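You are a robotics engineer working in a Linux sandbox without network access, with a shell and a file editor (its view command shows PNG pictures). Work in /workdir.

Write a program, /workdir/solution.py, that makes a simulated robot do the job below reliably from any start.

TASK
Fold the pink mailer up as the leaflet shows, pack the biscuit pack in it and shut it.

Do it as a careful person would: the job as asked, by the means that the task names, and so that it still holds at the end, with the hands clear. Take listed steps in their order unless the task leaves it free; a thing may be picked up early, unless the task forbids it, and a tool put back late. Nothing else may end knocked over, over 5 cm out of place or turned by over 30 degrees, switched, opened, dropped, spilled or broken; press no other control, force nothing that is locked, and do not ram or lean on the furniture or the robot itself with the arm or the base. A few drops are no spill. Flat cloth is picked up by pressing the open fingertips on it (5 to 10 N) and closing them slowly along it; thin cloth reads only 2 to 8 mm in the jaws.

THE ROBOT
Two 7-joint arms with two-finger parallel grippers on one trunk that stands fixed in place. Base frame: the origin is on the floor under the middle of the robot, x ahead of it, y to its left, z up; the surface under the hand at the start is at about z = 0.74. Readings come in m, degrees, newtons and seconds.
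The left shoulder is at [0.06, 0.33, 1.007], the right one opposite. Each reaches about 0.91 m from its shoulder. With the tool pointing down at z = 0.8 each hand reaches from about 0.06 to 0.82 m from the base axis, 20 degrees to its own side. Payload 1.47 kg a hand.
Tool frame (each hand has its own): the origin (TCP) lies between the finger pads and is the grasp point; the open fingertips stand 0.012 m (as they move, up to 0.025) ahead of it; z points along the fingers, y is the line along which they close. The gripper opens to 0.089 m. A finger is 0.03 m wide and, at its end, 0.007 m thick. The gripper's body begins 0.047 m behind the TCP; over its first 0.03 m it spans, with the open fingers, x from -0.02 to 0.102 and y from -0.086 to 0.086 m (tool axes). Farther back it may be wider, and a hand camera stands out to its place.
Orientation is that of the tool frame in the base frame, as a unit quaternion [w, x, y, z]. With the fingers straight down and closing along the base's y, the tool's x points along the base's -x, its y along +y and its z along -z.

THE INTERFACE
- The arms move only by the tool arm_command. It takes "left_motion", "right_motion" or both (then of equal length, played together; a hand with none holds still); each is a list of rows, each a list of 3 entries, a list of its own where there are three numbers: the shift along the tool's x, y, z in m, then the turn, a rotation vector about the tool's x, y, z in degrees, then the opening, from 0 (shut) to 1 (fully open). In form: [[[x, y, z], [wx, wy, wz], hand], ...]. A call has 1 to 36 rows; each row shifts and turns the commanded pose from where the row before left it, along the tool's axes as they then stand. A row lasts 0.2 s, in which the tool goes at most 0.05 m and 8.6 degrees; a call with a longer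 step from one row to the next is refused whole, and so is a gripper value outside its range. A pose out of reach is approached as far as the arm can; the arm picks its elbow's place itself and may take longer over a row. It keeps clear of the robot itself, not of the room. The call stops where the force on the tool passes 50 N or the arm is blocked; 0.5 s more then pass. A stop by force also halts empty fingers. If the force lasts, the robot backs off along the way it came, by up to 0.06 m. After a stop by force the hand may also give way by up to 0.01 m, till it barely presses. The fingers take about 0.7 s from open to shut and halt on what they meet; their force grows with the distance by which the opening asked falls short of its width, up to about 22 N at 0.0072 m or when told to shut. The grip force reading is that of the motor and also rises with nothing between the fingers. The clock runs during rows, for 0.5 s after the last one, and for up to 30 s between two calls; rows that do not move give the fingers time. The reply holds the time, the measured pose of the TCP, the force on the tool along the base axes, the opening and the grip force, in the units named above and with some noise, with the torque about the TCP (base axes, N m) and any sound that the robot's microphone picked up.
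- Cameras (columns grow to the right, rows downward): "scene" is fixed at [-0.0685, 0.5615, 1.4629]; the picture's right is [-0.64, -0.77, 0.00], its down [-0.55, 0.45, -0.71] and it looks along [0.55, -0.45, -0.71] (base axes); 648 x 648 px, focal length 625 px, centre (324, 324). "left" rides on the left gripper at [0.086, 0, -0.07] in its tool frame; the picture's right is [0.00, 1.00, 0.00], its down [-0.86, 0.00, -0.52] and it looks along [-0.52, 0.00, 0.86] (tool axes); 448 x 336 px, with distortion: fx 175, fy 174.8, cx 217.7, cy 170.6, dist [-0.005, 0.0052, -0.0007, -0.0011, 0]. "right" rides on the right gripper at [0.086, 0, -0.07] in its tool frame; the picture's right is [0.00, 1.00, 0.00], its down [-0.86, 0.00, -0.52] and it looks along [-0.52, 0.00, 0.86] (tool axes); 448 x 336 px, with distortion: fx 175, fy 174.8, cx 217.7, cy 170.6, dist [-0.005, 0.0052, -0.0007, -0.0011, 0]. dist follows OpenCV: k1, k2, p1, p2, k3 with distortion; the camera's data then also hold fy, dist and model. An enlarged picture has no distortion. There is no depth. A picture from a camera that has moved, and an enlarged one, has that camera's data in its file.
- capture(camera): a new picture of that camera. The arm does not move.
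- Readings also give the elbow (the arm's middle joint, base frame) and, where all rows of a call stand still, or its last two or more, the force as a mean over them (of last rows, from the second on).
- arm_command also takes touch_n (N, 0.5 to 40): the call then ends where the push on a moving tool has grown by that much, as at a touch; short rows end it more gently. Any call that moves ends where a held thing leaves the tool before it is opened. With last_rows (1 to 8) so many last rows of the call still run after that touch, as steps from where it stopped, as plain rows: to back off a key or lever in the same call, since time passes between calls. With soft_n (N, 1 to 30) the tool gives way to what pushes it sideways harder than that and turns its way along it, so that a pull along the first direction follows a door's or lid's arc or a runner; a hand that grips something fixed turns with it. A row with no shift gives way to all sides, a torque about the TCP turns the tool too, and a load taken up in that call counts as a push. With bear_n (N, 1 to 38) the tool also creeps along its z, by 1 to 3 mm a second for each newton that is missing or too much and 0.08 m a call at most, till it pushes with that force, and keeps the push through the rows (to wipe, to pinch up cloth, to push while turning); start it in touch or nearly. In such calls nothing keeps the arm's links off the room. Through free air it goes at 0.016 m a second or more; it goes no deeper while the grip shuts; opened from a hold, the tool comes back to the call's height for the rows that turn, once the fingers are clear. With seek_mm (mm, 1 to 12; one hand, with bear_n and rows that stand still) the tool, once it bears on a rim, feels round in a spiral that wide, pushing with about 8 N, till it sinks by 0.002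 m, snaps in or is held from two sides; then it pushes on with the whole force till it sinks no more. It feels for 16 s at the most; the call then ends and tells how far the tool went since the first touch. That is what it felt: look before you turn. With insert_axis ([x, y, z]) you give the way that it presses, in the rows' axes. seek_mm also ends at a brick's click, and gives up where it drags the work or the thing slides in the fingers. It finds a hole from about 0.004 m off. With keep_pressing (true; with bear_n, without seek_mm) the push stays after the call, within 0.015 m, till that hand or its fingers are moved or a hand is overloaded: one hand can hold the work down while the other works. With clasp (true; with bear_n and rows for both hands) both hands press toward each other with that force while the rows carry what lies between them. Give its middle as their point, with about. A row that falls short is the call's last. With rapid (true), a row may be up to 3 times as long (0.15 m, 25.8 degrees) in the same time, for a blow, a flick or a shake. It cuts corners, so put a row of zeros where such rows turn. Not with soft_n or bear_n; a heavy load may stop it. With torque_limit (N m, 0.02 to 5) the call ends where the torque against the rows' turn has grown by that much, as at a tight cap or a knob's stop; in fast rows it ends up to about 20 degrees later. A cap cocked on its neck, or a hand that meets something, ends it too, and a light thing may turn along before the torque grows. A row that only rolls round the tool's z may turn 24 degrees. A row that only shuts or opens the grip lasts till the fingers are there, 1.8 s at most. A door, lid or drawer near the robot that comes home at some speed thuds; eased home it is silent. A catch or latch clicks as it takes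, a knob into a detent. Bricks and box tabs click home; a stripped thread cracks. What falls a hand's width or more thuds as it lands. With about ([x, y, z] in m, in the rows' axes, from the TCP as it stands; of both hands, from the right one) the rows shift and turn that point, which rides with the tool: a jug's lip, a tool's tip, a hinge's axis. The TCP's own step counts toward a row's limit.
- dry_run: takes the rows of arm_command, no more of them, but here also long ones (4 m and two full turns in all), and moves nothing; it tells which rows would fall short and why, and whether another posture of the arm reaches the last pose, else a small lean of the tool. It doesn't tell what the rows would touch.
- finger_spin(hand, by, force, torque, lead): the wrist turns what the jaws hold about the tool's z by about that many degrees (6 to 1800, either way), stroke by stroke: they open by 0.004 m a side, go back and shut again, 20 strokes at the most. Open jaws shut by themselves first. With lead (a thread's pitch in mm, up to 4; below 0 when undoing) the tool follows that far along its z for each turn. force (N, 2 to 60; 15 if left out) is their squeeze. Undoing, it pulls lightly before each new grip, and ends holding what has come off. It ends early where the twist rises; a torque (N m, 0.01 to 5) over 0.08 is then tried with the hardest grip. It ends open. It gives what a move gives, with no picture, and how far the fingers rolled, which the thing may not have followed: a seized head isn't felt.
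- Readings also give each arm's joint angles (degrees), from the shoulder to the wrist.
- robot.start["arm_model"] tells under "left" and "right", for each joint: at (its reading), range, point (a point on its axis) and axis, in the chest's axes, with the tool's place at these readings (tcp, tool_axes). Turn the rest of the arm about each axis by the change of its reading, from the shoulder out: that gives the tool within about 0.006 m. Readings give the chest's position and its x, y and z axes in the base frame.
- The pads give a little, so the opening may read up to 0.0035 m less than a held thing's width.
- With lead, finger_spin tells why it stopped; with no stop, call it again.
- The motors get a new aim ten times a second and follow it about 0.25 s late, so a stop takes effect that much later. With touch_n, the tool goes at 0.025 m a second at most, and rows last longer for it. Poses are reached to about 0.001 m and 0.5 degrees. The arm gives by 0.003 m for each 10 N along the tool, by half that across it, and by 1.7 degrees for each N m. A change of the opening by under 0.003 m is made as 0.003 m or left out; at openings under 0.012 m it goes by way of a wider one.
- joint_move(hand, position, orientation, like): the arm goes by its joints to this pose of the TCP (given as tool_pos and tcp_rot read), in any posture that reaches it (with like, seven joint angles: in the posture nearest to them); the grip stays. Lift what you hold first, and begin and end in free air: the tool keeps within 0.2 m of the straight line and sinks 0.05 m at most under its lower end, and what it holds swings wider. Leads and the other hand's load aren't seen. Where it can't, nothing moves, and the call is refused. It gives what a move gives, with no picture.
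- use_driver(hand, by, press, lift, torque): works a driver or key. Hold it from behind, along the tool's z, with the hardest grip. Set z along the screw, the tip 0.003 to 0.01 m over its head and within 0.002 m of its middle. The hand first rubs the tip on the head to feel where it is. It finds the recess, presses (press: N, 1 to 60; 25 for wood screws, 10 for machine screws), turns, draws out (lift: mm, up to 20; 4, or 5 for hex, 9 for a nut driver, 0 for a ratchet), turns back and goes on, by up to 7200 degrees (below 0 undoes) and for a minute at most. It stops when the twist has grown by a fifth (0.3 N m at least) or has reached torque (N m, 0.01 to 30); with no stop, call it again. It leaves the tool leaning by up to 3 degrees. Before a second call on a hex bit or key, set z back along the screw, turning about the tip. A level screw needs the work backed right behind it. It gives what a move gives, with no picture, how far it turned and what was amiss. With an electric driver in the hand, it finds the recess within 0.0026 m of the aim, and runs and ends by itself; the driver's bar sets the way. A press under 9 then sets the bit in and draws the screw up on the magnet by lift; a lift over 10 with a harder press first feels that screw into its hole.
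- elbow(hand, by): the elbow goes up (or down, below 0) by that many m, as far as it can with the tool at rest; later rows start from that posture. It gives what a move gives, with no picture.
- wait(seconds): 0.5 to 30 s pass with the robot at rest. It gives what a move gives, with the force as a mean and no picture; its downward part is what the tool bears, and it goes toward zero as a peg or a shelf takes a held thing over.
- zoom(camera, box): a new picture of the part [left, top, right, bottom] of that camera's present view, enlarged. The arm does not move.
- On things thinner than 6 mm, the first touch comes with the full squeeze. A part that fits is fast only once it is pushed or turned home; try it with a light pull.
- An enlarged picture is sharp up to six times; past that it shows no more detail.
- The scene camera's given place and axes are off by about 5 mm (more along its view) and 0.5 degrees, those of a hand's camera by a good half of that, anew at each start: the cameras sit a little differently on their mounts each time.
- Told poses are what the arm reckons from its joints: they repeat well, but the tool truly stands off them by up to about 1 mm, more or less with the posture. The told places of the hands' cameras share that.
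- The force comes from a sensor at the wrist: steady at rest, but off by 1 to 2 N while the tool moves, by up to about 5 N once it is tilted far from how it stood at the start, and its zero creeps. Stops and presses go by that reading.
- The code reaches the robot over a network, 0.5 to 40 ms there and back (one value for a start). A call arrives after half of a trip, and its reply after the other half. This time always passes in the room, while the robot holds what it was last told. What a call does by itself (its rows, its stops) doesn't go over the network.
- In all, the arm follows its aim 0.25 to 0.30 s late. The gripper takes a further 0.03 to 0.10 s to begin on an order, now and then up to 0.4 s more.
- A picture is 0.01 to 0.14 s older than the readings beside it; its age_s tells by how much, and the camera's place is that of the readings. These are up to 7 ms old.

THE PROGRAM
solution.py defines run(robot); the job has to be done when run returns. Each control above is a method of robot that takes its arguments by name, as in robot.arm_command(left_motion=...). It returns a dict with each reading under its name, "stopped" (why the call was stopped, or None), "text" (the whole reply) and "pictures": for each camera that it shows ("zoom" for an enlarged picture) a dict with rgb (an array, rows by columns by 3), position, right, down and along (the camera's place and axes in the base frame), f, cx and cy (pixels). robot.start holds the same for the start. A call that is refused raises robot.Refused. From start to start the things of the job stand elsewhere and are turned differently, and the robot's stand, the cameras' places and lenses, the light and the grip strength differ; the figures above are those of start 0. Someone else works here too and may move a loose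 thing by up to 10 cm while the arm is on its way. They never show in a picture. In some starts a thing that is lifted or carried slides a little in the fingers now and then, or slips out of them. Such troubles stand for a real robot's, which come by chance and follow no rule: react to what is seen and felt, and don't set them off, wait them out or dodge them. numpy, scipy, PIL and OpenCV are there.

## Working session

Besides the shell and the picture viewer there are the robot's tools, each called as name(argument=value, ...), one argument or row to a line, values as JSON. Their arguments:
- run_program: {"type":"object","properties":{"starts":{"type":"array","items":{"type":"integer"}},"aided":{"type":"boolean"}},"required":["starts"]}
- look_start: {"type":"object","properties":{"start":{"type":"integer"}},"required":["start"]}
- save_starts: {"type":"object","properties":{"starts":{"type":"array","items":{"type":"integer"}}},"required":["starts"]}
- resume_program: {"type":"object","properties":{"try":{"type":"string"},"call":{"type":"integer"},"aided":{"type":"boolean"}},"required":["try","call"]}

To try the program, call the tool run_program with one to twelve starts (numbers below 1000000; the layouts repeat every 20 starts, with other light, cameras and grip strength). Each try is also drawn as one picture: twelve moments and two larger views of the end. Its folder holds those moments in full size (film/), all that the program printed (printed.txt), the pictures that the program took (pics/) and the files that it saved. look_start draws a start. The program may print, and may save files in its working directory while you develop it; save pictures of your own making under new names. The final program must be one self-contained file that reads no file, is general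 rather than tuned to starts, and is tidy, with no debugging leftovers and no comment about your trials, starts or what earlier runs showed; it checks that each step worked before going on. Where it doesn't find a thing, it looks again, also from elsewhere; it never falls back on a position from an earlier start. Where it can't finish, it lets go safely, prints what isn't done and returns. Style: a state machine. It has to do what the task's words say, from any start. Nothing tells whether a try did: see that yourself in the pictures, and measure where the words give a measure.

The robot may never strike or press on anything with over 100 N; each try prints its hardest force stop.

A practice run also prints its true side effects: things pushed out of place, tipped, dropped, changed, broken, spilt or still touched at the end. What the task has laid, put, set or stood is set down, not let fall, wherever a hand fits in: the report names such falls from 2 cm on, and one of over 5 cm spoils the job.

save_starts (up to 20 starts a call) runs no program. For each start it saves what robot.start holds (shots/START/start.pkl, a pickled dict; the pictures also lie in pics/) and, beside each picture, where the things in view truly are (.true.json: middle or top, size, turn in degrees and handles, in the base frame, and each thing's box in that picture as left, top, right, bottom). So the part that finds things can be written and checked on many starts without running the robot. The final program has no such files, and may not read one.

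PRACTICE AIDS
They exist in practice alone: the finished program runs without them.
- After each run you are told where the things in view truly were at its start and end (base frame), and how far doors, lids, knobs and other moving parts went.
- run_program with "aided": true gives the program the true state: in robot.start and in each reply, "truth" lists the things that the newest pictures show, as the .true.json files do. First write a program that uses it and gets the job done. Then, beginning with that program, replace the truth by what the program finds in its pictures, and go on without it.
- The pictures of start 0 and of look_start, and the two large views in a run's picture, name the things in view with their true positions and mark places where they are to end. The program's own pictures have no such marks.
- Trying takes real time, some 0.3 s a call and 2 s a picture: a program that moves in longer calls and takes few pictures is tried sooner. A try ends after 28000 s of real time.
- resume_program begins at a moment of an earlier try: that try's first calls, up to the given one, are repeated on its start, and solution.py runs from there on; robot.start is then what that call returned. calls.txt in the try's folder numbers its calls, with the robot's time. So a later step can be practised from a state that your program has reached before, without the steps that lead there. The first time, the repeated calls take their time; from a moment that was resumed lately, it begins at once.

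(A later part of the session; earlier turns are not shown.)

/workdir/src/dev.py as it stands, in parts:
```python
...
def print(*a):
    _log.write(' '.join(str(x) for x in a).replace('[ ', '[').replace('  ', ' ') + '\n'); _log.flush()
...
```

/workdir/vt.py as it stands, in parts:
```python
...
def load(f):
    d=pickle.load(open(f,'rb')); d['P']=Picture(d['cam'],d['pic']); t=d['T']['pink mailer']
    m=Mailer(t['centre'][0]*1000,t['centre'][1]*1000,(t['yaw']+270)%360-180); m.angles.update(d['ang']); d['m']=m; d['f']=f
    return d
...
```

run_program(
  starts=[123,140,142,147,149,150],
  aided=true,
)

```text
start 123: the program ran to its end; ended at 679 s after 304 calls; force stops 0; side effects: none; picture: runs/065_start123/film.png
truly, at the start (base frame, m): pink mailer middle [0.411, 0.172, 0.741], turned -96.0 degrees; biscuit pack middle [0.588, -0.084, 0.75], turned 129.0 degrees; pink mailer inside top [0.415, 0.172, 0.743], turned -96.0 degrees; pink mailer left inner wall middle [0.429, 0.35, 0.741], turned to 0.0 degrees (shut 90.0, open 0.0); pink mailer left wall top middle [0.426, 0.321, 0.741], turned to 0.0 degrees (shut 90.0, open 0.0); pink mailer left back ear middle [0.5, 0.276, 0.741], turned to 0.0 degrees (shut 90.0, open 0.0); pink mailer left outer wall middle [0.423, 0.292, 0.741], turned to -0.0 degrees (shut 90.0, open 0.0); pink mailer left lid wing middle [0.578, 0.257, 0.741], turned to 0.0 degrees (shut 90.0, open 0.0); pink mailer left front ear middle [0.345, 0.292, 0.741], turned to -0.0 degrees (shut 90.0, open 0.0); pink mailer back wall middle [0.49, 0.164, 0.741], turned to -0.0 degrees (shut 90.0, open 0.0); pink mailer right inner wall middle [0.393, -0.006, 0.741], turned to 0.0 degrees (shut 90.0,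 open 0.0); pink mailer lid middle [0.567, 0.156, 0.741], turned to -0.0 degrees (shut 90.0, open 0.0); pink mailer right wall top middle [0.396, 0.023, 0.741], turned to 0.0 degrees (shut 90.0, open 0.0); pink mailer front wall middle [0.333, 0.18, 0.741], turned to -0.0 degrees (shut 90.0, open 0.0); pink mailer right back ear middle [0.477, 0.052, 0.741], turned to 0.0 degrees (shut 90.0, open 0.0); pink mailer right outer wall middle [0.399, 0.053, 0.741], turned to -0.0 degrees (shut 90.0, open 0.0)
truly, at the end (base frame, m): pink mailer middle [0.398, 0.202, 0.741], turned -121.0 degrees; biscuit pack middle [0.393, 0.207, 0.753], turned 59.0 degrees; pink mailer inside top [0.401, 0.2, 0.743], turned -121.0 degrees; pink mailer left wall top middle [0.443, 0.279, 0.795], turned to 81.5 degrees (shut 90.0, open 0.0); pink mailer left front ear middle [0.417, 0.295, 0.767], turned to 89.4 degrees (shut 90.0, open 0.0); pink mailer left outer wall middle [0.445, 0.282, 0.768], turned to 89.5 degrees (shut 90.0, open 0.0); pink mailer left inner wall middle [0.441, 0.276, 0.77], turned to 97.7 degrees (shut 90.0, open 0.0); pink mailer left lid wing middle [0.439, 0.271, 0.773], turned to 92.8 degrees (shut 90.0, open 0.0); pink mailer left back ear middle [0.468, 0.264, 0.766], turned to 89.5 degrees (shut 90.0, open 0.0); pink mailer front wall middle [0.352, 0.228, 0.768], turned to 89.0 degrees (shut 90.0, open 0.0); pink mailer lid middle [0.398, 0.201, 0.792], turned to 91.2 degrees (shut 90.0, open 0.0); pink mailer tuck flap middle [0.355, 0.227, 0.767], turned to 88.3 degrees (shut 90.0, open 0.0); pink mailer right wall top middle [0.352, 0.124, 0.795], turned to 81.5 degrees (shut 90.0, open 0.0); pink mailer right back ear middle [0.377, 0.109, 0.766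], turned to 89.5 degrees (shut 90.0, open 0.0); pink mailer right outer wall middle [0.35, 0.121, 0.768], turned to 89.5 degrees (shut 90.0, open 0.0); pink mailer back wall middle [0.442, 0.175, 0.768], turned to 91.4 degrees (shut 90.0, open 0.0)
truly, parts that move: pink mailer left inner wall turns from 90 (shut) to 0 (open) degrees: 0 at the start, 0 to 109.4 on the way, 97.7 at the end; pink mailer left wall top turns from 90 (shut) to 0 (open) degrees: 0 at the start, 0 to 99.2 on the way, 81.5 at the end; pink mailer left back ear turns from 90 (shut) to 0 (open) degrees: 0 at the start, -39.2 to 160.4 on the way, 89.5 at the end; pink mailer left outer wall turns from 90 (shut) to 0 (open) degrees: -0 at the start, -0 to 90.5 on the way, 89.5 at the end; pink mailer left lid wing turns from 90 (shut) to 0 (open) degrees: 0 at the start, 0 to 160.3 on the way, 92.8 at the end; pink mailer left front ear turns from 90 (shut) to 0 (open) degrees: -0 at the start, -25 to 161.5 on the way, 89.4 at the end; pink mailer back wall turns from 90 (shut) to 0 (open) degrees: -0 at the start, -0 to 151.2 on the way, 91.4 at the end; pink mailer right inner wall turns from 90 (shut) to 0 (open) degrees: 0 at the start, 0 to 110.1 on the way, 97.7 at the end

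start 140: the program ran to its end; ended at 598 s after 267 calls; force stops 0; side effects: none; picture: runs/065_start140/film.png
truly, at the start (base frame, m): pink mailer middle [0.37, 0.193, 0.741], turned -100.0 degrees; biscuit pack middle [0.523, -0.147, 0.75], turned 0.0 degrees; pink mailer inside top [0.374, 0.192, 0.743], turned -100.0 degrees; pink mailer right lid wing middle [0.507, 0.066, 0.741], turned to 0.0 degrees (shut 90.0, open 0.0); pink mailer left outer wall middle [0.39, 0.311, 0.741], turned to -0.0 degrees (shut 90.0, open 0.0); pink mailer right back ear middle [0.427, 0.068, 0.741], turned to 0.0 degrees (shut 90.0, open 0.0); pink mailer left back ear middle [0.466, 0.29, 0.741], turned to 0.0 degrees (shut 90.0, open 0.0); pink mailer left wall top middle [0.396, 0.34, 0.741], turned to 0.0 degrees (shut 90.0, open 0.0); pink mailer back wall middle [0.448, 0.179, 0.741], turned to -0.0 degrees (shut 90.0, open 0.0); pink mailer left front ear middle [0.313, 0.317, 0.741], turned to -0.0 degrees (shut 90.0, open 0.0); pink mailer front wall middle [0.292, 0.206, 0.741], turned to -0.0 degrees (shut 90.0, open 0.0); pink mailer left inner wall middle [0.401, 0.369, 0.741], turned to 0.0 degrees (shut 90.0, open 0.0); pink mailer right inner wall middle [0.339, 0.016, 0.741], turned to 0.0 degrees (shut 90.0, open 0.0); pink mailer left lid wing middle [0.542, 0.265, 0.741], turned to 0.0 degrees (shut 90.0, open 0.0); pink mailer right wall top middle [0.344, 0.045, 0.741], turned to 0.0 degrees (shut 90.0, open 0.0); pink mailer tuck flap middle [0.596, 0.153, 0.741], turned to -0.0 degrees (shut 90.0, open 0.0)
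truly, at the end (base frame, m): pink mailer middle [0.383, 0.207, 0.741], turned -116.0 degrees; biscuit pack middle [0.381, 0.21, 0.753], turned 63.0 degrees; pink mailer inside top [0.387, 0.205, 0.743], turned -116.0 degrees; pink mailer left wall top middle [0.423, 0.288, 0.795], turned to 81.1 degrees (shut 90.0, open 0.0); pink mailer left front ear middle [0.396, 0.301, 0.767], turned to 89.4 degrees (shut 90.0, open 0.0); pink mailer left outer wall middle [0.424, 0.291, 0.768], turned to 89.5 degrees (shut 90.0, open 0.0); pink mailer left inner wall middle [0.421, 0.285, 0.77], turned to 98.1 degrees (shut 90.0, open 0.0); pink mailer left lid wing middle [0.419, 0.28, 0.773], turned to 93.2 degrees (shut 90.0, open 0.0); pink mailer left back ear middle [0.449, 0.275, 0.766], turned to 89.5 degrees (shut 90.0, open 0.0); pink mailer lid middle [0.383, 0.207, 0.792], turned to 91.2 degrees (shut 90.0, open 0.0); pink mailer front wall middle [0.335, 0.23, 0.768], turned to 89.0 degrees (shut 90.0, open 0.0); pink mailer tuck flap middle [0.338, 0.229, 0.767], turned to 88.3 degrees (shut 90.0, open 0.0); pink mailer right wall top middle [0.343, 0.126, 0.795], turned to 80.9 degrees (shut 90.0, open 0.0); pink mailer right back ear middle [0.37, 0.113, 0.766], turned to 89.5 degrees (shut 90.0, open 0.0); pink mailer back wall middle [0.43, 0.184, 0.768], turned to 91.4 degrees (shut 90.0, open 0.0); pink mailer right outer wall middle [0.342, 0.123, 0.768], turned to 89.5 degrees (shut 90.0, open 0.0)
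truly, parts that move: pink mailer right lid wing turns from 90 (shut) to 0 (open) degrees: 0 at the start, 0 to 161.1 on the way, 93.5 at the end; pink mailer left outer wall turns from 90 (shut) to 0 (open) degrees: -0 at the start, -0 to 90.5 on the way, 89.5 at the end; pink mailer right back ear turns from 90 (shut) to 0 (open) degrees: 0 at the start, -41.6 to 162.3 on the way, 89.5 at the end; pink mailer left back ear turns from 90 (shut) to 0 (open) degrees: 0 at the start, -41.6 to 161.3 on the way, 89.5 at the end; pink mailer left wall top turns from 90 (shut) to 0 (open) degrees: 0 at the start, 0 to 99.2 on the way, 81.1 at the end; pink mailer back wall turns from 90 (shut) to 0 (open) degrees: -0 at the start, -0 to 151.8 on the way, 91.4 at the end; pink mailer left front ear turns from 90 (shut) to 0 (open) degrees: -0 at the start, -24.2 to 160.9 on the way, 89.4 at the end; pink mailer front wall turns from 90 (shut) to 0 (open) degrees: -0 at the start, -0.1 to 144.9 on the way, 89 at the end

start 142: the program ran to its end; ended at 578 s after 268 calls; force stops 0; side effects: none; picture: runs/065_start142/film.png
truly, at the start (base frame, m): pink mailer middle [0.346, 0.139, 0.741], turned -103.0 degrees; biscuit pack middle [0.544, -0.138, 0.75], turned -103.0 degrees; pink mailer inside top [0.35, 0.138, 0.743], turned -103.0 degrees; pink mailer right lid wing middle [0.476, 0.005, 0.741], turned to 0.0 degrees (shut 90.0, open 0.0); pink mailer right back ear middle [0.396, 0.011, 0.741], turned to 0.0 degrees (shut 90.0, open 0.0); pink mailer right inner wall middle [0.305, -0.036, 0.741], turned to 0.0 degrees (shut 90.0, open 0.0); pink mailer right wall top middle [0.312, -0.007, 0.741], turned to 0.0 degrees (shut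 90.0, open 0.0); pink mailer tuck flap middle [0.57, 0.087, 0.741], turned to -0.0 degrees (shut 90.0, open 0.0); pink mailer lid middle [0.498, 0.103, 0.741], turned to -0.0 degrees (shut 90.0, open 0.0); pink mailer right outer wall middle [0.319, 0.022, 0.741], turned to -0.0 degrees (shut 90.0, open 0.0); pink mailer back wall middle [0.423, 0.121, 0.741], turned to -0.0 degrees (shut 90.0, open 0.0); mailer leaflet middle [0.807, 0.063, 0.873], turned -102.0 degrees; pink mailer right front ear middle [0.245, 0.046, 0.741], turned to -0.0 degrees (shut 90.0, open 0.0); pink mailer left inner wall middle [0.387, 0.313, 0.741], turned to 0.0 degrees (shut 90.0, open 0.0); tea towel middle [0.67, -0.377, 0.761], its own corners [[0.692, -0.292, 0.741], [0.615, -0.4, 0.741], [0.623, -0.462, 0.755], [0.76, -0.321, 0.741]], 23% lying open; pink mailer left lid wing middle [0.522, 0.202, 0.741], turned to 0.0 degrees (shut 90.0, open 0.0)
truly, at the end (base frame, m): pink mailer middle [0.385, 0.208, 0.741], turned -115.0 degrees; pink mailer inside top [0.389, 0.206, 0.743], turned -115.0 degrees; pink mailer left wall top middle [0.424, 0.29, 0.795], turned to 81.2 degrees (shut 90.0, open 0.0); pink mailer left front ear middle [0.396, 0.302, 0.767], turned to 89.5 degrees (shut 90.0, open 0.0); pink mailer left outer wall middle [0.425, 0.292, 0.768], turned to 89.5 degrees (shut 90.0, open 0.0); pink mailer left inner wall middle [0.422, 0.286, 0.77], turned to 98.0 degrees (shut 90.0, open 0.0); pink mailer left lid wing middle [0.42, 0.281, 0.773], turned to 93.8 degrees (shut 90.0, open 0.0); pink mailer left back ear middle [0.45, 0.277, 0.766], turned to 89.5 degrees (shut 90.0, open 0.0); pink mailer lid middle [0.385, 0.208, 0.792], turned to 91.2 degrees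 (shut 90.0, open 0.0); pink mailer front wall middle [0.337, 0.231, 0.768], turned to 89.0 degrees (shut 90.0, open 0.0); pink mailer tuck flap middle [0.34, 0.229, 0.767], turned to 88.3 degrees (shut 90.0, open 0.0); pink mailer right wall top middle [0.347, 0.126, 0.795], turned to 80.9 degrees (shut 90.0, open 0.0); pink mailer back wall middle [0.432, 0.186, 0.768], turned to 91.4 degrees (shut 90.0, open 0.0); pink mailer right outer wall middle [0.345, 0.123, 0.768], turned to 89.5 degrees (shut 90.0, open 0.0); pink mailer right inner wall middle [0.348, 0.13, 0.77], turned to 98.2 degrees (shut 90.0, open 0.0); pink mailer right lid wing middle [0.351, 0.135, 0.773], turned to 94.1 degrees (shut 90.0, open 0.0)
truly, parts that move: pink mailer right lid wing turns from 90 (shut) to 0 (open) degrees: 0 at the start, 0 to 162.3 on the way, 94.1 at the end; pink mailer right back ear turns from 90 (shut) to 0 (open) degrees: 0 at the start, -35.5 to 163.7 on the way, 89.5 at the end; pink mailer right inner wall turns from 90 (shut) to 0 (open) degrees: 0 at the start, 0 to 103.5 on the way, 98.2 at the end; pink mailer right wall top turns from 90 (shut) to 0 (open) degrees: 0 at the start, 0 to 98.4 on the way, 80.9 at the end; pink mailer tuck flap turns from 90 (shut) to 0 (open) degrees: -0 at the start, -0 to 98.5 on the way, 88.3 at the end; pink mailer lid turns from 90 (shut) to 0 (open) degrees: -0 at the start, -49.1 to 91.2 on the way, 91.2 at the end; pink mailer right outer wall turns from 90 (shut) to 0 (open) degrees: -0 at the start, -0.2 to 90.6 on the way, 89.5 at the end; pink mailer back wall turns from 90 (shut) to 0 (open) degrees: -0 at the start, -0 to 150.2 on the way, 91.4 at the end

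start 147: the program ran to its end; ended at 600 s after 269 calls; force stops 0; side effects: none; picture: runs/065_start147/film.png
truly, at the start (base frame, m): pink mailer middle [0.351, 0.074, 0.741], turned -82.0 degrees; biscuit pack middle [0.504, -0.271, 0.75], turned -143.0 degrees; pink mailer inside top [0.355, 0.075, 0.743], turned -82.0 degrees; pink mailer left lid wing middle [0.492, 0.197, 0.741], turned to 0.0 degrees (shut 90.0, open 0.0); pink mailer left back ear middle [0.411, 0.197, 0.741], turned to 0.0 degrees (shut 90.0, open 0.0); pink mailer lid middle [0.506, 0.097, 0.741], turned to -0.0 degrees (shut 90.0, open 0.0); pink mailer tuck flap middle [0.579, 0.107, 0.741], turned to -0.0 degrees (shut 90.0, open 0.0); pink mailer back wall middle [0.429, 0.085, 0.741], turned to -0.0 degrees (shut 90.0, open 0.0); pink mailer left outer wall middle [0.333, 0.193, 0.741], turned to -0.0 degrees (shut 90.0, open 0.0); pink mailer left wall top middle [0.329, 0.222, 0.741], turned to 0.0 degrees (shut 90.0, open 0.0); pink mailer left inner wall middle [0.325, 0.251, 0.741], turned to 0.0 degrees (shut 90.0, open 0.0); pink mailer right lid wing middle [0.521, -0.003, 0.741], turned to 0.0 degrees (shut 90.0, open 0.0); pink mailer left front ear middle [0.258, 0.174, 0.741], turned to -0.0 degrees (shut 90.0, open 0.0); pink mailer right back ear middle [0.444, -0.026, 0.741], turned to 0.0 degrees (shut 90.0, open 0.0); pink mailer right inner wall middle [0.377, -0.103, 0.741], turned to 0.0 degrees (shut 90.0, open 0.0); pink mailer right wall top middle [0.372, -0.074, 0.741], turned to 0.0 degrees (shut 90.0, open 0.0)
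truly, at the end (base frame, m): pink mailer middle [0.386, 0.21, 0.741], turned -116.0 degrees; biscuit pack middle [0.381, 0.212, 0.753], turned -115.0 degrees; pink mailer inside top [0.39, 0.209, 0.743], turned -116.0 degrees; pink mailer left wall top middle [0.426, 0.291, 0.795], turned to 81.1 degrees (shut 90.0, open 0.0); pink mailer left front ear middle [0.399, 0.305, 0.767], turned to 89.5 degrees (shut 90.0, open 0.0); pink mailer left outer wall middle [0.427, 0.294, 0.768], turned to 89.5 degrees (shut 90.0, open 0.0); pink mailer left inner wall middle [0.424, 0.288, 0.77], turned to 98.0 degrees (shut 90.0, open 0.0); pink mailer left lid wing middle [0.422, 0.283, 0.773], turned to 92.5 degrees (shut 90.0, open 0.0); pink mailer left back ear middle [0.452, 0.279, 0.766], turned to 89.5 degrees (shut 90.0, open 0.0); pink mailer lid middle [0.386, 0.21, 0.792], turned to 91.2 degrees (shut 90.0, open 0.0); pink mailer front wall middle [0.339, 0.234, 0.768], turned to 89.1 degrees (shut 90.0, open 0.0); pink mailer tuck flap middle [0.341, 0.232, 0.767], turned to 88.3 degrees (shut 90.0, open 0.0); pink mailer right wall top middle [0.347, 0.129, 0.795], turned to 81.2 degrees (shut 90.0, open 0.0); pink mailer back wall middle [0.433, 0.188, 0.768], turned to 91.4 degrees (shut 90.0, open 0.0); pink mailer right back ear middle [0.373, 0.117, 0.766], turned to 89.5 degrees (shut 90.0, open 0.0); pink mailer right outer wall middle [0.345, 0.126, 0.768], turned to 89.5 degrees (shut 90.0, open 0.0)
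truly, parts that move: pink mailer left lid wing turns from 90 (shut) to 0 (open) degrees: 0 at the start, 0 to 159.7 on the way, 92.5 at the end; pink mailer left back ear turns from 90 (shut) to 0 (open) degrees: 0 at the start, -41.3 to 162.2 on the way, 89.5 at the end; pink mailer lid turns from 90 (shut) to 0 (open) degrees: -0 at the start, -48.4 to 91.2 on the way, 91.2 at the end; pink mailer tuck flap turns from 90 (shut) to 0 (open) degrees: -0 at the start, -0 to 97.9 on the way, 88.3 at the end; pink mailer back wall turns from 90 (shut) to 0 (open) degrees: -0 at the start, -0 to 151.7 on the way, 91.4 at the end; pink mailer left outer wall turns from 90 (shut) to 0 (open) degrees: -0 at the start, -0 to 90.5 on the way, 89.5 at the end; pink mailer left wall top turns from 90 (shut) to 0 (open) degrees: 0 at the start, 0 to 99.2 on the way, 81.1 at the end; pink mailer left inner wall turns from 90 (shut) to 0 (open) degrees: 0 at the start, 0 to 109.2 on the way, 98 at the end

start 149: the program ran to its end; ended at 449 s after 166 calls; force stops 0; side effects: none; picture: runs/065_start149/film.png
truly, at the start (base frame, m): pink mailer middle [0.309, 0.113, 0.741], turned -87.0 degrees; biscuit pack middle [0.44, -0.208, 0.75], turned -22.0 degrees; pink mailer inside top [0.313, 0.114, 0.743], turned -87.0 degrees; pink mailer right back ear middle [0.393, 0.005, 0.741], turned to 0.0 degrees (shut 90.0, open 0.0); pink mailer right lid wing middle [0.472, 0.021, 0.741], turned to 0.0 degrees (shut 90.0, open 0.0); pink mailer right inner wall middle [0.319, -0.065, 0.741], turned to 0.0 degrees (shut 90.0, open 0.0); pink mailer right wall top middle [0.317, -0.036, 0.741], turned to 0.0 degrees (shut 90.0, open 0.0); pink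 mailer left lid wing middle [0.461, 0.223, 0.741], turned to 0.0 degrees (shut 90.0, open 0.0); pink mailer right outer wall middle [0.316, -0.006, 0.741], turned to -0.0 degrees (shut 90.0, open 0.0); pink mailer left back ear middle [0.381, 0.23, 0.741], turned to 0.0 degrees (shut 90.0, open 0.0); pink mailer lid middle [0.466, 0.122, 0.741], turned to -0.0 degrees (shut 90.0, open 0.0); pink mailer back wall middle [0.388, 0.118, 0.741], turned to -0.0 degrees (shut 90.0, open 0.0); pink mailer tuck flap middle [0.539, 0.125, 0.741], turned to -0.0 degrees (shut 90.0, open 0.0); pink mailer right front ear middle [0.238, -0.003, 0.741], turned to -0.0 degrees (shut 90.0, open 0.0); pink mailer left inner wall middle [0.3, 0.292, 0.741], turned to 0.0 degrees (shut 90.0, open 0.0); pink mailer left wall top middle [0.302, 0.263, 0.741], turned to 0.0 degrees (shut 90.0, open 0.0)
truly, at the end (base frame, m): pink mailer middle [0.39, 0.204, 0.741], turned -116.0 degrees; biscuit pack middle [0.44, -0.208, 0.75], turned -22.0 degrees; pink mailer inside top [0.393, 0.203, 0.743], turned -116.0 degrees; pink mailer left lid wing middle [0.496, 0.264, 0.845], turned to 0.0 degrees (shut 90.0, open 0.0); pink mailer left inner wall middle [0.47, 0.365, 0.742], turned to -0.0 degrees (shut 90.0, open 0.0); pink mailer left front ear middle [0.401, 0.298, 0.768], turned to 92.4 degrees (shut 90.0, open 0.0); pink mailer right lid wing middle [0.405, 0.083, 0.845], turned to 0.2 degrees (shut 90.0, open 0.0); pink mailer left wall top middle [0.456, 0.338, 0.742], turned to -0.0 degrees (shut 90.0, open 0.0); pink mailer left outer wall middle [0.443, 0.312, 0.742], turned to 0.0 degrees (shut 90.0, open 0.0); pink mailer left back ear middle [0.459, 0.269, 0.77], turned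 to 92.1 degrees (shut 90.0, open 0.0); pink mailer tuck flap middle [0.46, 0.169, 0.917], turned to 1.0 degrees (shut 90.0, open 0.0); pink mailer lid middle [0.45, 0.174, 0.844], turned to -0.7 degrees (shut 90.0, open 0.0); pink mailer front wall middle [0.341, 0.229, 0.768], turned to 86.0 degrees (shut 90.0, open 0.0); pink mailer right back ear middle [0.399, 0.076, 0.765], turned to -24.5 degrees (shut 90.0, open 0.0); pink mailer right inner wall middle [0.31, 0.044, 0.742], turned to -0.0 degrees (shut 90.0, open 0.0); pink mailer right wall top middle [0.323, 0.07, 0.742], turned to 0.9 degrees (shut 90.0, open 0.0)
truly, parts that move: pink mailer right back ear turns from 90 (shut) to 0 (open) degrees: 0 at the start, -48.7 to 0.6 on the way, -24.5 at the end; pink mailer right lid wing turns from 90 (shut) to 0 (open) degrees: 0 at the start, 0 to 0.3 on the way, 0.2 at the end; pink mailer right inner wall turns from 90 (shut) to 0 (open) degrees: 0 at the start, 0 to 0 on the way, -0 at the end; pink mailer right wall top turns from 90 (shut) to 0 (open) degrees: 0 at the start, 0 to 1.4 on the way, 0.9 at the end; pink mailer left lid wing turns from 90 (shut) to 0 (open) degrees: 0 at the start, 0 to 0 on the way, 0 at the end; pink mailer right outer wall turns from 90 (shut) to 0 (open) degrees: -0 at the start, -0.2 to 4.6 on the way, 0.1 at the end; pink mailer left back ear turns from 90 (shut) to 0 (open) degrees: 0 at the start, -47.9 to 160.6 on the way, 92.1 at the end; pink mailer lid turns from 90 (shut) to 0 (open) degrees: -0 at the start, -0.8 to 1.1 on the way, -0.7 at the end

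start 150: the program ran to its end; ended at 607 s after 271 calls; force stops 0; side effects: none; picture: runs/065_start150/film.png
truly, at the start (base frame, m): pink mailer middle [0.344, 0.098, 0.741], turned -87.0 degrees; biscuit pack middle [0.537, -0.14, 0.75], turned -128.0 degrees; pink mailer inside top [0.348, 0.099, 0.743], turned -87.0 degrees; pink mailer left back ear middle [0.417, 0.215, 0.741], turned to 0.0 degrees (shut 90.0, open 0.0); pink mailer left outer wall middle [0.339, 0.218, 0.741], turned to -0.0 degrees (shut 90.0, open 0.0); pink mailer left wall top middle [0.337, 0.248, 0.741], turned to 0.0 degrees (shut 90.0, open 0.0); pink mailer left inner wall middle [0.336, 0.277, 0.741], turned to 0.0 degrees (shut 90.0, open 0.0); pink mailer left lid wing middle [0.497, 0.207, 0.741], turned to 0.0 degrees (shut 90.0, open 0.0); pink mailer back wall middle [0.423, 0.102, 0.741], turned to -0.0 degrees (shut 90.0, open 0.0); pink mailer left front ear middle [0.262, 0.208, 0.741], turned to -0.0 degrees (shut 90.0, open 0.0); pink mailer right inner wall middle [0.352, -0.081, 0.741], turned to 0.0 degrees (shut 90.0, open 0.0); pink mailer right back ear middle [0.427, -0.011, 0.741], turned to 0.0 degrees (shut 90.0, open 0.0); pink mailer lid middle [0.501, 0.106, 0.741], turned to -0.0 degrees (shut 90.0, open 0.0); pink mailer right wall top middle [0.351, -0.051, 0.741], turned to 0.0 degrees (shut 90.0, open 0.0); pink mailer right lid wing middle [0.506, 0.005, 0.741], turned to 0.0 degrees (shut 90.0, open 0.0); pink mailer right outer wall middle [0.35, -0.021, 0.741], turned to -0.0 degrees (shut 90.0, open 0.0)
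truly, at the end (base frame, m): pink mailer middle [0.388, 0.206, 0.741], turned -116.0 degrees; biscuit pack middle [0.383, 0.209, 0.753], turned -116.0 degrees; pink mailer inside top [0.392, 0.204, 0.743], turned -116.0 degrees; pink mailer left wall top middle [0.427, 0.287, 0.795], turned to 80.7 degrees (shut 90.0, open 0.0); pink mailer left front ear middle [0.4, 0.3, 0.767], turned to 89.4 degrees (shut 90.0, open 0.0); pink mailer left outer wall middle [0.429, 0.29, 0.768], turned to 89.5 degrees (shut 90.0, open 0.0); pink mailer left inner wall middle [0.426, 0.284, 0.77], turned to 98.4 degrees (shut 90.0, open 0.0); pink mailer left lid wing middle [0.424, 0.279, 0.773], turned to 92.3 degrees (shut 90.0, open 0.0); pink mailer left back ear middle [0.453, 0.274, 0.766], turned to 89.5 degrees (shut 90.0, open 0.0); pink mailer lid middle [0.388, 0.206, 0.792], turned to 91.2 degrees (shut 90.0, open 0.0); pink mailer front wall middle [0.34, 0.229, 0.768], turned to 89.0 degrees (shut 90.0, open 0.0); pink mailer tuck flap middle [0.343, 0.228, 0.767], turned to 88.3 degrees (shut 90.0, open 0.0); pink mailer right wall top middle [0.349, 0.125, 0.795], turned to 80.9 degrees (shut 90.0, open 0.0); pink mailer right back ear middle [0.375, 0.112, 0.766], turned to 89.5 degrees (shut 90.0, open 0.0); pink mailer back wall middle [0.435, 0.183, 0.768], turned to 91.4 degrees (shut 90.0, open 0.0); pink mailer right outer wall middle [0.348, 0.122, 0.768], turned to 89.5 degrees (shut 90.0, open 0.0)
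truly, parts that move: pink mailer left back ear turns from 90 (shut) to 0 (open) degrees: 0 at the start, -40.8 to 161.8 on the way, 89.5 at the end; pink mailer left outer wall turns from 90 (shut) to 0 (open) degrees: -0 at the start, -0 to 90.5 on the way, 89.5 at the end; pink mailer left wall top turns from 90 (shut) to 0 (open) degrees: 0 at the start, 0 to 99.2 on the way, 80.7 at the end; pink mailer left inner wall turns from 90 (shut) to 0 (open) degrees: 0 at the start, 0 to 109.8 on the way, 98.4 at the end; pink mailer left lid wing turns from 90 (shut) to 0 (open) degrees: 0 at the start, 0 to 161.1 on the way, 92.3 at the end; pink mailer back wall turns from 90 (shut) to 0 (open) degrees: -0 at the start, -0 to 151.6 on the way, 91.4 at the end; pink mailer left front ear turns from 90 (shut) to 0 (open) degrees: -0 at the start, -27.9 to 159.1 on the way, 89.4 at the end; pink mailer right inner wall turns from 90 (shut) to 0 (open) degrees: 0 at the start, 0 to 109.8 on the way, 98.3 at the end
```

```bash
cd /workdir; ./LL; echo; tail -45 runs/065_start149/log.txt
```

```text
# runs/065_start123
Setback in "fold wing right": it found no way there; nothing moved
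 STOP 217 stopped in row 5 (right hand): the arm was blocked (forearm on something outside); the commanded pose is now t
The right hand could not get clear: stopped in row 5 (right hand): the arm was blocked (forearm on something outside); the commanded pose is now the measured one
REPEAT == fold_wing right call 230 t=515 |  look 228 404 205 -30 e[0.4 -0.4 -0.8] 2439/392 RO=90+2 B=90+2 LO=90+1 RW=94-0 F=90+0 LW=91+1 L=-1-3
The mailer is folded, packed and shut.
end t=678 398 202 -31 t0 B=91 F=89 LBE=90 LFE=89 LI=98 LO=90 LT=82 LW=93 L=91 RBE=90 RFE=89 RI=98 RO=90 RT=82 RW=98 T=88
# runs/065_start140
The mailer is folded, packed and shut.
end t=598 383 207 -26 t0 B=91 F=89 LBE=90 LFE=89 LI=98 LO=90 LT=81 LW=93 L=91 RBE=90 RFE=90 RI=98 RO=90 RT=81 RW=94 T=88
# runs/065_start142
 STOP 151 stopped in row 19 (right hand): the held thing left the tool; the commanded pose is now the measured one
The mailer is folded, packed and shut.
end t=578 385 208 -25 t0 B=91 F=89 LBE=90 LFE=90 LI=98 LO=90 LT=81 LW=94 L=91 RBE=90 RFE=90 RI=98 RO=90 RT=81 RW=94 T=88
# runs/065_start147
 STOP 149 stopped in row 19 (right hand): the held thing left the tool; the commanded pose is now the measured one
The mailer is folded, packed and shut.
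end t=600 386 210 -26 t0 B=91 F=89 LBE=90 LFE=90 LI=98 LO=90 LT=81 LW=92 L=91 RBE=90 RFE=90 RI=98 RO=90 RT=81 RW=96 T=88
# runs/065_start149
REPEAT == fold_ear right back call 121 t=263 |  look 121 390 205 -26 e[-0.3 -1.6 -0.9] 1695/266 B=82-0 L=-0-0 RBE=-22-0
REPEAT == fold_ear right back call 129 t=290 |  look 129 390 205 -26 e[-0.6 -1.6 -0.9] 1713/277 B=82-0 L=-1+0 RBE=-23-1
REPEAT == fold_ear right back call 137 t=323 |  look 137 390 204 -26 e[-1. -0.5 -0.9] 1719/263 B=82-0 L=-1-0 RBE=-24-1
REPEAT == fold_ear right back call 145 t=357 |  look 145 390 204 -26 e[-0.6 -0.5 -0.9] 1734/256 B=82-1 L=-1+0 RBE=-24-1
REPEAT == fold_ear right back call 153 t=395 |  look 153 390 204 -26 e[-0.5 -0.6 -0.9] 1702/274 B=82-0 L=-1-0 RBE=-24-1
Not done: the step "fold ear right back" and all after it, up to shutting the packed mailer.
end t=449 390 204 -26 t0 B=82 F=86 LBE=92 LFE=92 RBE=-24 RFE=-10
# runs/065_start150
 STOP 152 stopped in row 19 (right hand): the held thing left the tool; the commanded pose is now the measured one
The mailer is folded, packed and shut.
end t=607 388 206 -26 t0 B=91 F=89 LBE=90 LFE=89 LI=98 LO=90 LT=81 LW=92 L=91 RBE=90 RFE=90 RI=98 RO=90 RT=81 RW=94 T=88

 search True 3 309 113 3 e[-0.  0.5 0.1] 2052/98 
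== survey call 3 t=0
 calib 309 113 3 e[0.  1.7 -0.4] 2052/98 
== crease_back call 16 t=25
 look 26 309 114 3 e[0.3 -0.9 -0.5] 1173/354 F=-0+0 B=0-0
 look 41 309 114 3 e[-0.8 -0.7 -0.5] 1257/389 F=1-0 B=19+0
== crease_front call 41 t=66
 look 43 309 114 3 e[-0.8 -0.8 -0.5] 1269/369 F=1+0 B=19+0
 look 54 309 114 3 e[-1.2 -0.6 -0.3] 1373/408 F=19-0 B=19+0
== fold_front call 54 t=87
 look 61 311 113 4 e[-1.1 0.2 -0.2] 1864/394 F=86+0 B=19-0
== fold_back call 61 t=106
 look 77 310 113 4 e[-0.5 0.8 0. ] 1699/311 F=85+1 B=90-1 L=-0+2
== carry call 77 t=152
 look 84 310 113 4 e[-0.9 0.9 -0. ] 1241/547 
 look 88 391 203 -26 e[-0.5 1. -0.6] 1227/338 B=87-1 L=-0+2
== fold_ear left back call 88 t=178
 look 89 391 203 -26 e[-0.5 1. -0.6] 1222/325 B=87-1 L=-0+0 LBE=-22-0
 look 96 391 203 -26 e[-1.  0.4 -0.5] 1178/352 B=80-1 L=-0+1 LBE=92+3
== fold_ear left front call 96 t=202
 look 97 391 203 -26 e[-1.  0.6 -0.6] 1130/351 F=90+1 L=-0+0 LFE=-11+3?
 look 104 390 204 -26 e[-0.2 0.1 -0.5] 1170/284 F=90+1 L=-0+0 LFE=93+4
== fold_ear right back call 104 t=223
 look 112 391 204 -26 e[-0.9 -1.6 -0.6] 2354/719 
 look 114 390 204 -27 e[-0.7 -0.8 -0.2] 1658/289 B=80-0 L=-0+0 RBE=-22-1
 look 121 390 205 -26 e[-0.3 -1.6 -0.9] 1695/266 B=82-0 L=-0-0 RBE=-22-0
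== fold_ear right back call 121 t=263
 look 122 390 205 -26 e[-0.3 -1.5 -0.9] 1701/271 B=82-0 L=-0-0 RBE=-22-0
 look 129 390 205 -26 e[-0.6 -1.6 -0.9] 1713/277 B=82-0 L=-1+0 RBE=-23-1
== fold_ear right back call 129 t=290
 look 130 390 205 -26 e[-0.5 -1.5 -0.9] 1700/272 B=82-0 L=-1-0 RBE=-23-1
 look 137 390 204 -26 e[-1. -0.5 -0.9] 1719/263 B=82-0 L=-1-0 RBE=-24-1
== fold_ear right back call 137 t=323
 look 138 390 204 -26 e[-0.9 -0.4 -0.9] 1723/268 B=82-1 L=-1+0 RBE=-24-1
 look 145 390 204 -26 e[-0.6 -0.5 -0.9] 1734/256 B=82-1 L=-1+0 RBE=-24-1
== fold_ear right back call 145 t=357
 look 146 390 204 -26 e[-0.7 -0.6 -0.9] 1713/270 B=82-0 L=-1-0 RBE=-24-1
 look 153 390 204 -26 e[-0.5 -0.6 -0.9] 1702/274 B=82-0 L=-1-0 RBE=-24-1
== fold_ear right back call 153 t=395
 look 154 390 204 -26 e[-0.5 -0.6 -0.9] 1754/261 B=82-0 L=-1-0 RBE=-24-1
 look 161 390 204 -26 e[-0.7 -0.9 -0.9] 1748/261 B=82-1 L=-1+0 RBE=-25-1
Not done: the step "fold ear right back" and all after it, up to shutting the packed mailer.
end t=449 390 204 -26 t0 B=82 F=86 LBE=92 LFE=92 RBE=-24 RFE=-10
```

```bash
cd /workdir; sed -n '/raise_side right/,/fold_tuck/p' runs/065_start123/log.txt | cut -c1-200; sed -n 208,222p runs/065_start123/calls.txt | cut -c1-260; sed -n 112,123p runs/065_start149/calls.txt | cut -c1-200
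```

```text
== raise_side right call 139 t=298
 look 140 399 205 -26 e[0.6 -1.9 -1. ] 1626/243 RO=0+0 RT=1-1 RI=-0+1
 look 151 399 205 -26 e[1. -1.6 -0.9] 1589/279 RO=44-0 RT=22-0 RI=2+2
== roll_side right call 151 t=322
  158 heard: click, click
 look 162 399 205 -26 e[1.1 -0.9 -0.9] 1304/275 L=1-0 RO=90+2
== raise_side left call 162 t=347
 look 169 399 204 -27 e[-1.2 1.3 -0.2] 1135/112 LO=0+1 LT=-0+1 LI=-0-1
 look 181 399 204 -27 e[-1.  0. -0.2] 1175/150 LO=42+0 LT=26-1 LI=3+2
== roll_side left call 181 t=384
  188 heard: click, click
 look 192 399 204 -27 e[-0.8 0.7 -0.2] 970/126 L=0+1 LO=90+0
== fold_wing left call 192 t=408
 look 193 399 204 -27 e[-0.8 0.7 -0.2] 967/129 L=0+1 LW=0+1
 look 202 399 204 -27 e[-0.9 0.2 -0.2] 1063/149 L=-1+0 LW=93+1
== fold_wing right call 202 t=439
 look 209 398 205 -27 e[1.4 -1.2 -0.6] 1036/276 L=-1-0 RW=0+1
Setback in "fold wing right": it found no way there; nothing moved
 STOP 217 stopped in row 5 (right hand): the arm was blocked (forearm on something outside); the commanded pose is now t
The right hand could not get clear: stopped in row 5 (right hand): the arm was blocked (forearm on something outside); the commanded pose is now the measured one
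 search True 224 404 205 -30 e[0.7 0.5 -0.8] 1360/228 B=90+0 F=90+1 LO=90+1 LW=91+2 L=-1-0 RO=90+2 RW=94-1
 look 228 404 205 -30 e[0.4 -0.4 -0.8] 2439/392 RO=90+2 B=90+2 LO=90+1 RW=94-0 F=90+0 LW=91+1 L=-1-3
== fold_wing right call 230 t=515
 look 235 404 205 -30 e[0.3 -1.5 0.1] 682/159 
 look 238 401 199 -30 e[1.1 0.4 -0.1] 1117/268 L=-0-3 RW=93+0
 look 247 401 199 -30 e[1.6 -0.9 -0.4] 1144/298 L=-1-3 RW=98+0
== fold_tuck call 247 t=555
208 453.8 s arm_command
209 453.8 s zoom
210 458.8 s joint_move
211 459.9 s arm_command
212 461.5 s arm_command
213 465.0 s arm_command
214 469.5 s wait
215 471.9 s arm_command
216 472.9 s arm_command
217 475.6 s arm_command
218 478.3 s arm_command
219 479.9 s arm_command
220 482.2 s joint_move
221 483.4 s arm_command
222 483.4 s zoom
112 238.2 s zoom
113 242.2 s arm_command
114 242.2 s zoom
115 248.4 s joint_move
116 250.1 s arm_command
117 253.7 s arm_command
118 257.2 s wait
119 259.8 s arm_command
120 262.8 s joint_move
121 262.8 s zoom
122 266.7 s zoom
123 272.9 s joint_move
```

```bash
cd /workdir; ls runs/065_start123/film | head -20; ls runs/065_start123/s*.pkl; python - <<'E'
import pickle,numpy as np
for n in (209,222,224):
    d=pickle.load(open(f'runs/065_start123/v{n}.pkl','rb'))
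    print(n,{k:v for k,v in d['reading'].items() if k.startswith('right')})
print({k:(v.get('centre'),v.get('size')) for k,v in d['T'].items() if 'pink' not in k})
E
cat fake.py | head -120
```

```text
00_0s.png
01_22s.png
02_57s.png
03_79s.png
04_107s.png
05_151s.png
06_195s.png
07_279s.png
08_354s.png
09_443s.png
10_620s.png
11_679s.png
runs/065_start123/s003.pkl
runs/065_start123/s016.pkl
runs/065_start123/s042.pkl
runs/065_start123/s057.pkl
runs/065_start123/s064.pkl
runs/065_start123/s082.pkl
runs/065_start123/s093.pkl
runs/065_start123/s101.pkl
runs/065_start123/s109.pkl
runs/065_start123/s126.pkl
runs/065_start123/s134.pkl
runs/065_start123/s139.pkl
runs/065_start123/s151.pkl
runs/065_start123/s162.pkl
runs/065_start123/s181.pkl
runs/065_start123/s192.pkl
runs/065_start123/s202.pkl
runs/065_start123/s230.pkl
runs/065_start123/s247.pkl
runs/065_start123/s255.pkl
runs/065_start123/s283.pkl
209 {'right_tool_pos': [0.3345, 0.0579, 0.9785], 'right_tcp_rot': [0.001, 0.236, 0.972, 0.0], 'right_contact_force': [-0.6, -0.5, -0.1], 'right_mean force': [-0.31, -0.24, -0.09], 'right_wrist_torque': [0.1, -0.08, 0.01], 'right_width': 0.0, 'right_gripper_force': 22.4, 'right_joint angles': [50.2, 0.7, 4.6, 114.2, -0.2, 65.1, -97.9], 'right_elbow': [0.0929, -0.284, 1.299], "right joints allow a turn about the tool's z of": [270.0, -70.0]}
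222 {'right_tool_pos': [0.3084, -0.0331, 0.9701], 'right_tcp_rot': [-0.258, 0.741, 0.449, 0.428], 'right_contact_force': [-0.5, 0.4, -0.4], 'right_mean force': [-0.42, 0.32, -0.54], 'right_wrist_torque': [0.04, -0.07, -0.08], 'right_width': 0.0, 'right_gripper_force': 21.7, 'right_joint angles': [31.1, -21.4, -10.2, 172.9, -58.6, -38.5, 25.1], 'right_elbow': [0.0141, -0.3681, 1.299]}
224 {'right_tool_pos': [0.3084, -0.0331, 0.9701], 'right_tcp_rot': [-0.258, 0.741, 0.449, 0.428], 'right_contact_force': [-0.5, 0.4, -0.4], 'right_mean force': [-0.42, 0.32, -0.54], 'right_wrist_torque': [0.04, -0.07, -0.08], 'right_width': 0.0, 'right_gripper_force': 21.7, 'right_joint angles': [31.1, -21.4, -10.2, 172.9, -58.6, -38.5, 25.1], 'right_elbow': [0.0141, -0.3681, 1.299]}
{'biscuit pack': ([0.588, -0.084, 0.75], [0.13, 0.05, 0.021]), 'inside': (None, [0.142, 0.078]), 'left inner wall': ([0.448, 0.279, 0.77], None), 'left wall top': ([0.45, 0.282, 0.795], None), 'left back ear': ([0.475, 0.267, 0.767], None), 'left outer wall': ([0.451, 0.285, 0.768], None), 'left lid wing': ([0.474, 0.258, 0.846], None), 'left front ear': ([0.424, 0.297, 0.767], None), 'back wall': ([0.449, 0.178, 0.768], None), 'right inner wall': ([0.36, 0.13, 0.77], None), 'lid': ([0.45, 0.178, 0.845], None), 'right wall top': ([0.358, 0.127, 0.795], None), 'front wall': ([0.359, 0.231, 0.768], None), 'right back ear': ([0.384, 0.112, 0.767], None), 'right outer wall': ([0.357, 0.124, 0.768], None), 'right lid wing': ([0.392, 0.118, 0.846], None), 'right front ear': ([0.333, 0.142, 0.767], None), 'tuck flap': ([0.45, 0.178, 0.919], None), 'mailer leaflet': ([0.834, 0.234, 0.873], [0.42, 0.193, 0.265])}
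"""offline kinematic run of the job: arm-arm clearance, joint margins"""
import os,sys,pickle,numpy as np
exec(open('src/p1.py').read()+open('src/p2.py').read()+open('src/p3.py').read()+open('src/p4.py').read())
from scipy.spatial import cKDTree
import clr
np.set_printoptions(precision=0,suppress=True,linewidth=200)
LEAF=pickle.load(open('leaflets.pkl','rb')); POSES=pickle.load(open('poses.pkl','rb'))
def segd(P,a,b):
    d=b-a; t=np.clip((P-a)@d/(d@d),0,1); return np.linalg.norm(P-a-t[:,None]*d,axis=1)
def chain(arms,h,q):
    m=arms.model[h]; R=np.eye(3); t=np.zeros(3); pts=[]; axs=[]
    for pt,ax,a0,a in zip(m['point'],m['axis'],m['at'],q):
        pts.append(R@pt+t); axs.append(R@ax); Q=turn(ax,a-a0); t=t+R@(np.array(pt)-Q@pt); R=R@Q
    C=arms.chest_axes
    return arms.chest+np.array(pts)@C.T*1000,np.array(axs)@C.T,arms.chest+C@(R@m['tcp']+t)*1000,C@R@np.transpose(m['tool_axes'])
def follow(arms,h,q,step,n=8):
    lo,hi=np.transpose(arms.model[h]['range']); q=np.array(q,float)
    for k in range(n):
        pts,axs,p,R=chain(arms,h,q)
        e=np.r_[step.point-p,300*Rotation.from_matrix(step.axes@R.T).as_rotvec()]
        if np.linalg.norm(e)<.3: break
        J=np.vstack([np.cross(axs,p-pts).T,300*axs.T])[:,[0,1,3,4,5,6]]
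        d=np.degrees(J.T@np.linalg.solve(J@J.T+25*np.eye(6),e))
        q[[0,1,3,4,5,6]]+=np.clip(d,-20,20); q=np.clip(q,lo,hi)
    return q,np.linalg.norm(e)
from functools import lru_cache
@lru_cache(None)
def grip(g): return {n:p[::3] for n,p in clr.gripper(g).items()}
def body(arms,h,q,step):
    pts,axs,_,_=chain(arms,h,q); p,R,g=step[:3]
    e2=pts[4]-axs[4]*((pts[4]-pts[3])@axs[4]); fl=p-R[:,2]*180
    caps=[(pts[1],pts[3],60),(pts[3],e2,55),(e2,pts[4]+(e2-pts[4])*.45,52),(e2,pts[4],45),(pts[4],fl-R[:,2]*50,42),(fl-R[:,2]*30,fl-R[:,2]*105,42)]
    return {n:x@R.T+p for n,x in grip(round(g*5)/5).items()},caps
def gap(A,B):
    (A,ca),(B,cb)=A,B; o=[]
    a=np.vstack(list(A.values())); b=np.vstack(list(B.values()))
    na=np.concatenate([[n]*len(p) for n,p in A.items()]); nb=np.concatenate([[n]*len(p) for n,p in B.items()])
    if np.linalg.norm(a.mean(0)-b.mean(0))<330:
        d,i=cKDTree(a).query(b,distance_upper_bound=80); k=d.argmin()
        if np.isfinite(d[k]): o.append((d[k],'l.'+na[i[k]],'r.'+nb[k]))
    for k,(p,q,r) in enumerate(ca):
        d=segd(b,p,q); o.append((d.min()-r-10,'l.arm%d'%k,'r.'+nb[d.argmin()]))
        for j,(c,d,r2) in enumerate(cb): o.append((segd(c+np.linspace(0,1,20)[:,None]*(d-c),p,q).min()-r-r2-10,'l.arm%d'%k,'r.arm%d'%j))
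    for k,(p,q,r) in enumerate(cb):
        d=segd(a,p,q); o.append((d.min()-r-10,'l.'+na[d.argmin()],'r.arm%d'%k))
    return min(o)
class FakeRobot:
    Refused=KeyError
    def __init__(s,k): s.start=pickle.load(open(f'shots/{k}/start.pkl','rb'))
def setup(k):
    a=Arms(FakeRobot(k)); x,y,h=POSES[k][:3]
    return a,Mailer(x*1000,y*1000,np.degrees(h))
def pair(a,L,R):
    q={h:a.posture(h,s) for h,s in(('left',L),('right',R))}
    return gap(body(a,'left',q['left'],L),body(a,'right',q['right'],R)),q

def cardcloud(m):
    T=fold(m.angles); out=[]; names=[]
    for n,p in PANELS.items():
        if n not in _cp:
            poly=np.array(p.outline,np.float32); lo,hi=poly.min(0),poly.max(0)
            G=np.stack(np.meshgrid(*[np.linspace(a,b,int((b-a)/5)+2) for a,b in zip(lo,hi)]),-1).reshape(-1,2)
            _cp[n]=np.array([[*g,1.5] for g in G if cv2.pointPolygonTest(poly,(float(g[0]),float(g[1])),True)>-.1])
        out.append(m.to_base(_cp[n]@T[n][0].T+T[n][1])); names+=[n]*len(_cp[n])
    return np.vstack(out),names
_cp={};V=0;RECOVER=int(os.environ.get('RECOVER',0))
class FakeArms(Arms):
    clicks=property(lambda s:2*(s.job.now in s.job.rolled or s.job.rolled.add(s.job.now) or 0),lambda s,v:None)
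    def begin(s,job,k):
        s.job=job; s.k=k; s.q={h:np.array(s.reading[h+'_joint angles'],float) for h in SIDE}; s.B={}; s.log={}; s.rows=0
        for h in SIDE: s.B[h]=body(s,h,s.q[h],s.goal[h])
    def force(s,h): return s.fake.pop(0) if getattr(s,'fake',0) else 0*Z
    def width(s,h): return 88.8 if not hasattr(s,'job') else 3 if 'front' in str(s.job.holding.get(h,[''])[0]) else 9.5 if h in s.job.holding else 50
    def wait(s,t): s.rows+=5*t
    def rec(s,kind,val,what):
        key=(s.job.now,kind)
        if key not in s.log or val<s.log[key][0]: s.log[key]=(val,what)
    def check(s,h,step,tag,card=False):
        s.B[h]=body(s,h,s.q[h],step); g=gap(s.B['left'],s.B['right']); s.rec('arms',g[0],f'{g[1]}/{g[2]} {tag}')
        lo,hi=np.transpose(s.model[h]['range']); d=np.minimum(s.q[h]-lo,hi-s.q[h]); s.rec('joint',d.min(),f'{h[0]}.q{d.argmin()+1} {tag}')
        P=np.vstack(list(s.B[h][0].values())); names=np.concatenate([[n]*len(p) for n,p in s.B[h][0].items()])
        m0=s.job.m0; x,y,hd,lean,W,H=LEAF[s.k]; c,sn=cos_sin(lean); A=turn(Z,hd)@np.array([(c,0,sn),(0,1,0),(-sn,0,c)]).T
        def ld(Q):
            U=(Q-[x,y,TABLE])@A; return np.linalg.norm(U-np.clip(U,[0,-W/2,-60],[H,W/2,0]),axis=1)
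        d=ld(P); o=[(d.min(),names[d.argmin()])]+[(ld(a+np.linspace(0,1,8)[:,None]*(b-a)).min()-r,'arm%d'%n) for n,(a,b,r) in enumerate(s.B[h][1])]
        s.rec('leaflet',min(o)[0],f'{h[0]}.{min(o)[1]} {tag}')
        o=min([(P[:,1].min(),'hand')]+[(min(a[1],b[1])-r,'arm%d x%.0f z%.0f'%(n,*(a if a[1]<b[1] else b)[[0,2]])) for n,(a,b,r) in enumerate(s.B[h][1]) if n])
        s.rec('wall',o[0]-min(-478,m0.origin[1]-600),f'{h[0]}.{o[1]} q{s.q[h]} {tag}')
        z=P[names!='finger',2].min()-TABLE; s.rec('table',z+15,f'{h[0]} {tag}')
        if card and s.job.mailer:
            C,n=cardcloud(s.job.mailer); d,i=cKDTree(C).query(P,distance_upper_bound=60); j=d.argmin()
            if np.isfinite(d[j]): s.rec('swing',d[j],f'{h[0]}.{names[j]}/{n[i[j]]} {tag}')
    def where(s):
        f=sys._getframe()
        while f and f.f_code.co_name not in dir(Job): f=f.f_back
        o=[]
        while f and f.f_code.co_name!='run':
            if f.f_code.co_name in dir(Job): o.append(f'{f.f_code.co_name}:{f.f_lineno-OFF}')
            f=f.f_back
        return '<'.join(o[:2])
    def play(s,tracks,**k):
        n=len(next(iter(tracks.values()))); w=s.where(); s.rows+=n+4
        for i in range(n):
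            for h,t in tracks.items():
                s.goal[h]=t[i]
                if i%3==0 or i==n-1:
                    s.q[h],e=follow(s,h,s.q[h],t[i]); s.rec('reach',30-30*e,f'{h[0]} {w}'); s.check(h,t[i],w)
    def check_reached(s,h): pass
    def feel(s,h,step,speed): s.move(h,step)
    def point(s,h): return s.goal[h].point if hasattr(s,'job') else Arms.point(s,h)
    def swing(s,h,step,work=None):
        q=s.posture(h,step,work and s.posture(h,work)); V and print(s.job.now,s.where(),h,q); q0=s.q[h]; w='SW '+s.where(); s.rows+=14
        for t in np.linspace(0,1,10)[1:]:
            s.q[h]=q0+(q-q0)*t; _,_,p,R=chain(s,h,s.q[h]); s.check(h,Step(p,R,s.goal[h].opening),w+' %.1f'%t,True)
        s.rec('reach',30-30*np.linalg.norm(p-step.point),f'{h[0]} {w}')
        s.goal[h]=Step(step.point,step.axes,step.opening)
OFF=sum(len(open(f'src/p{i}.py').readlines()) for i in (1,2,3))
class FakeEyes:
    def __init__(s,job,k): s.job=job; s.k=k
    def view(s,*a): pass
```

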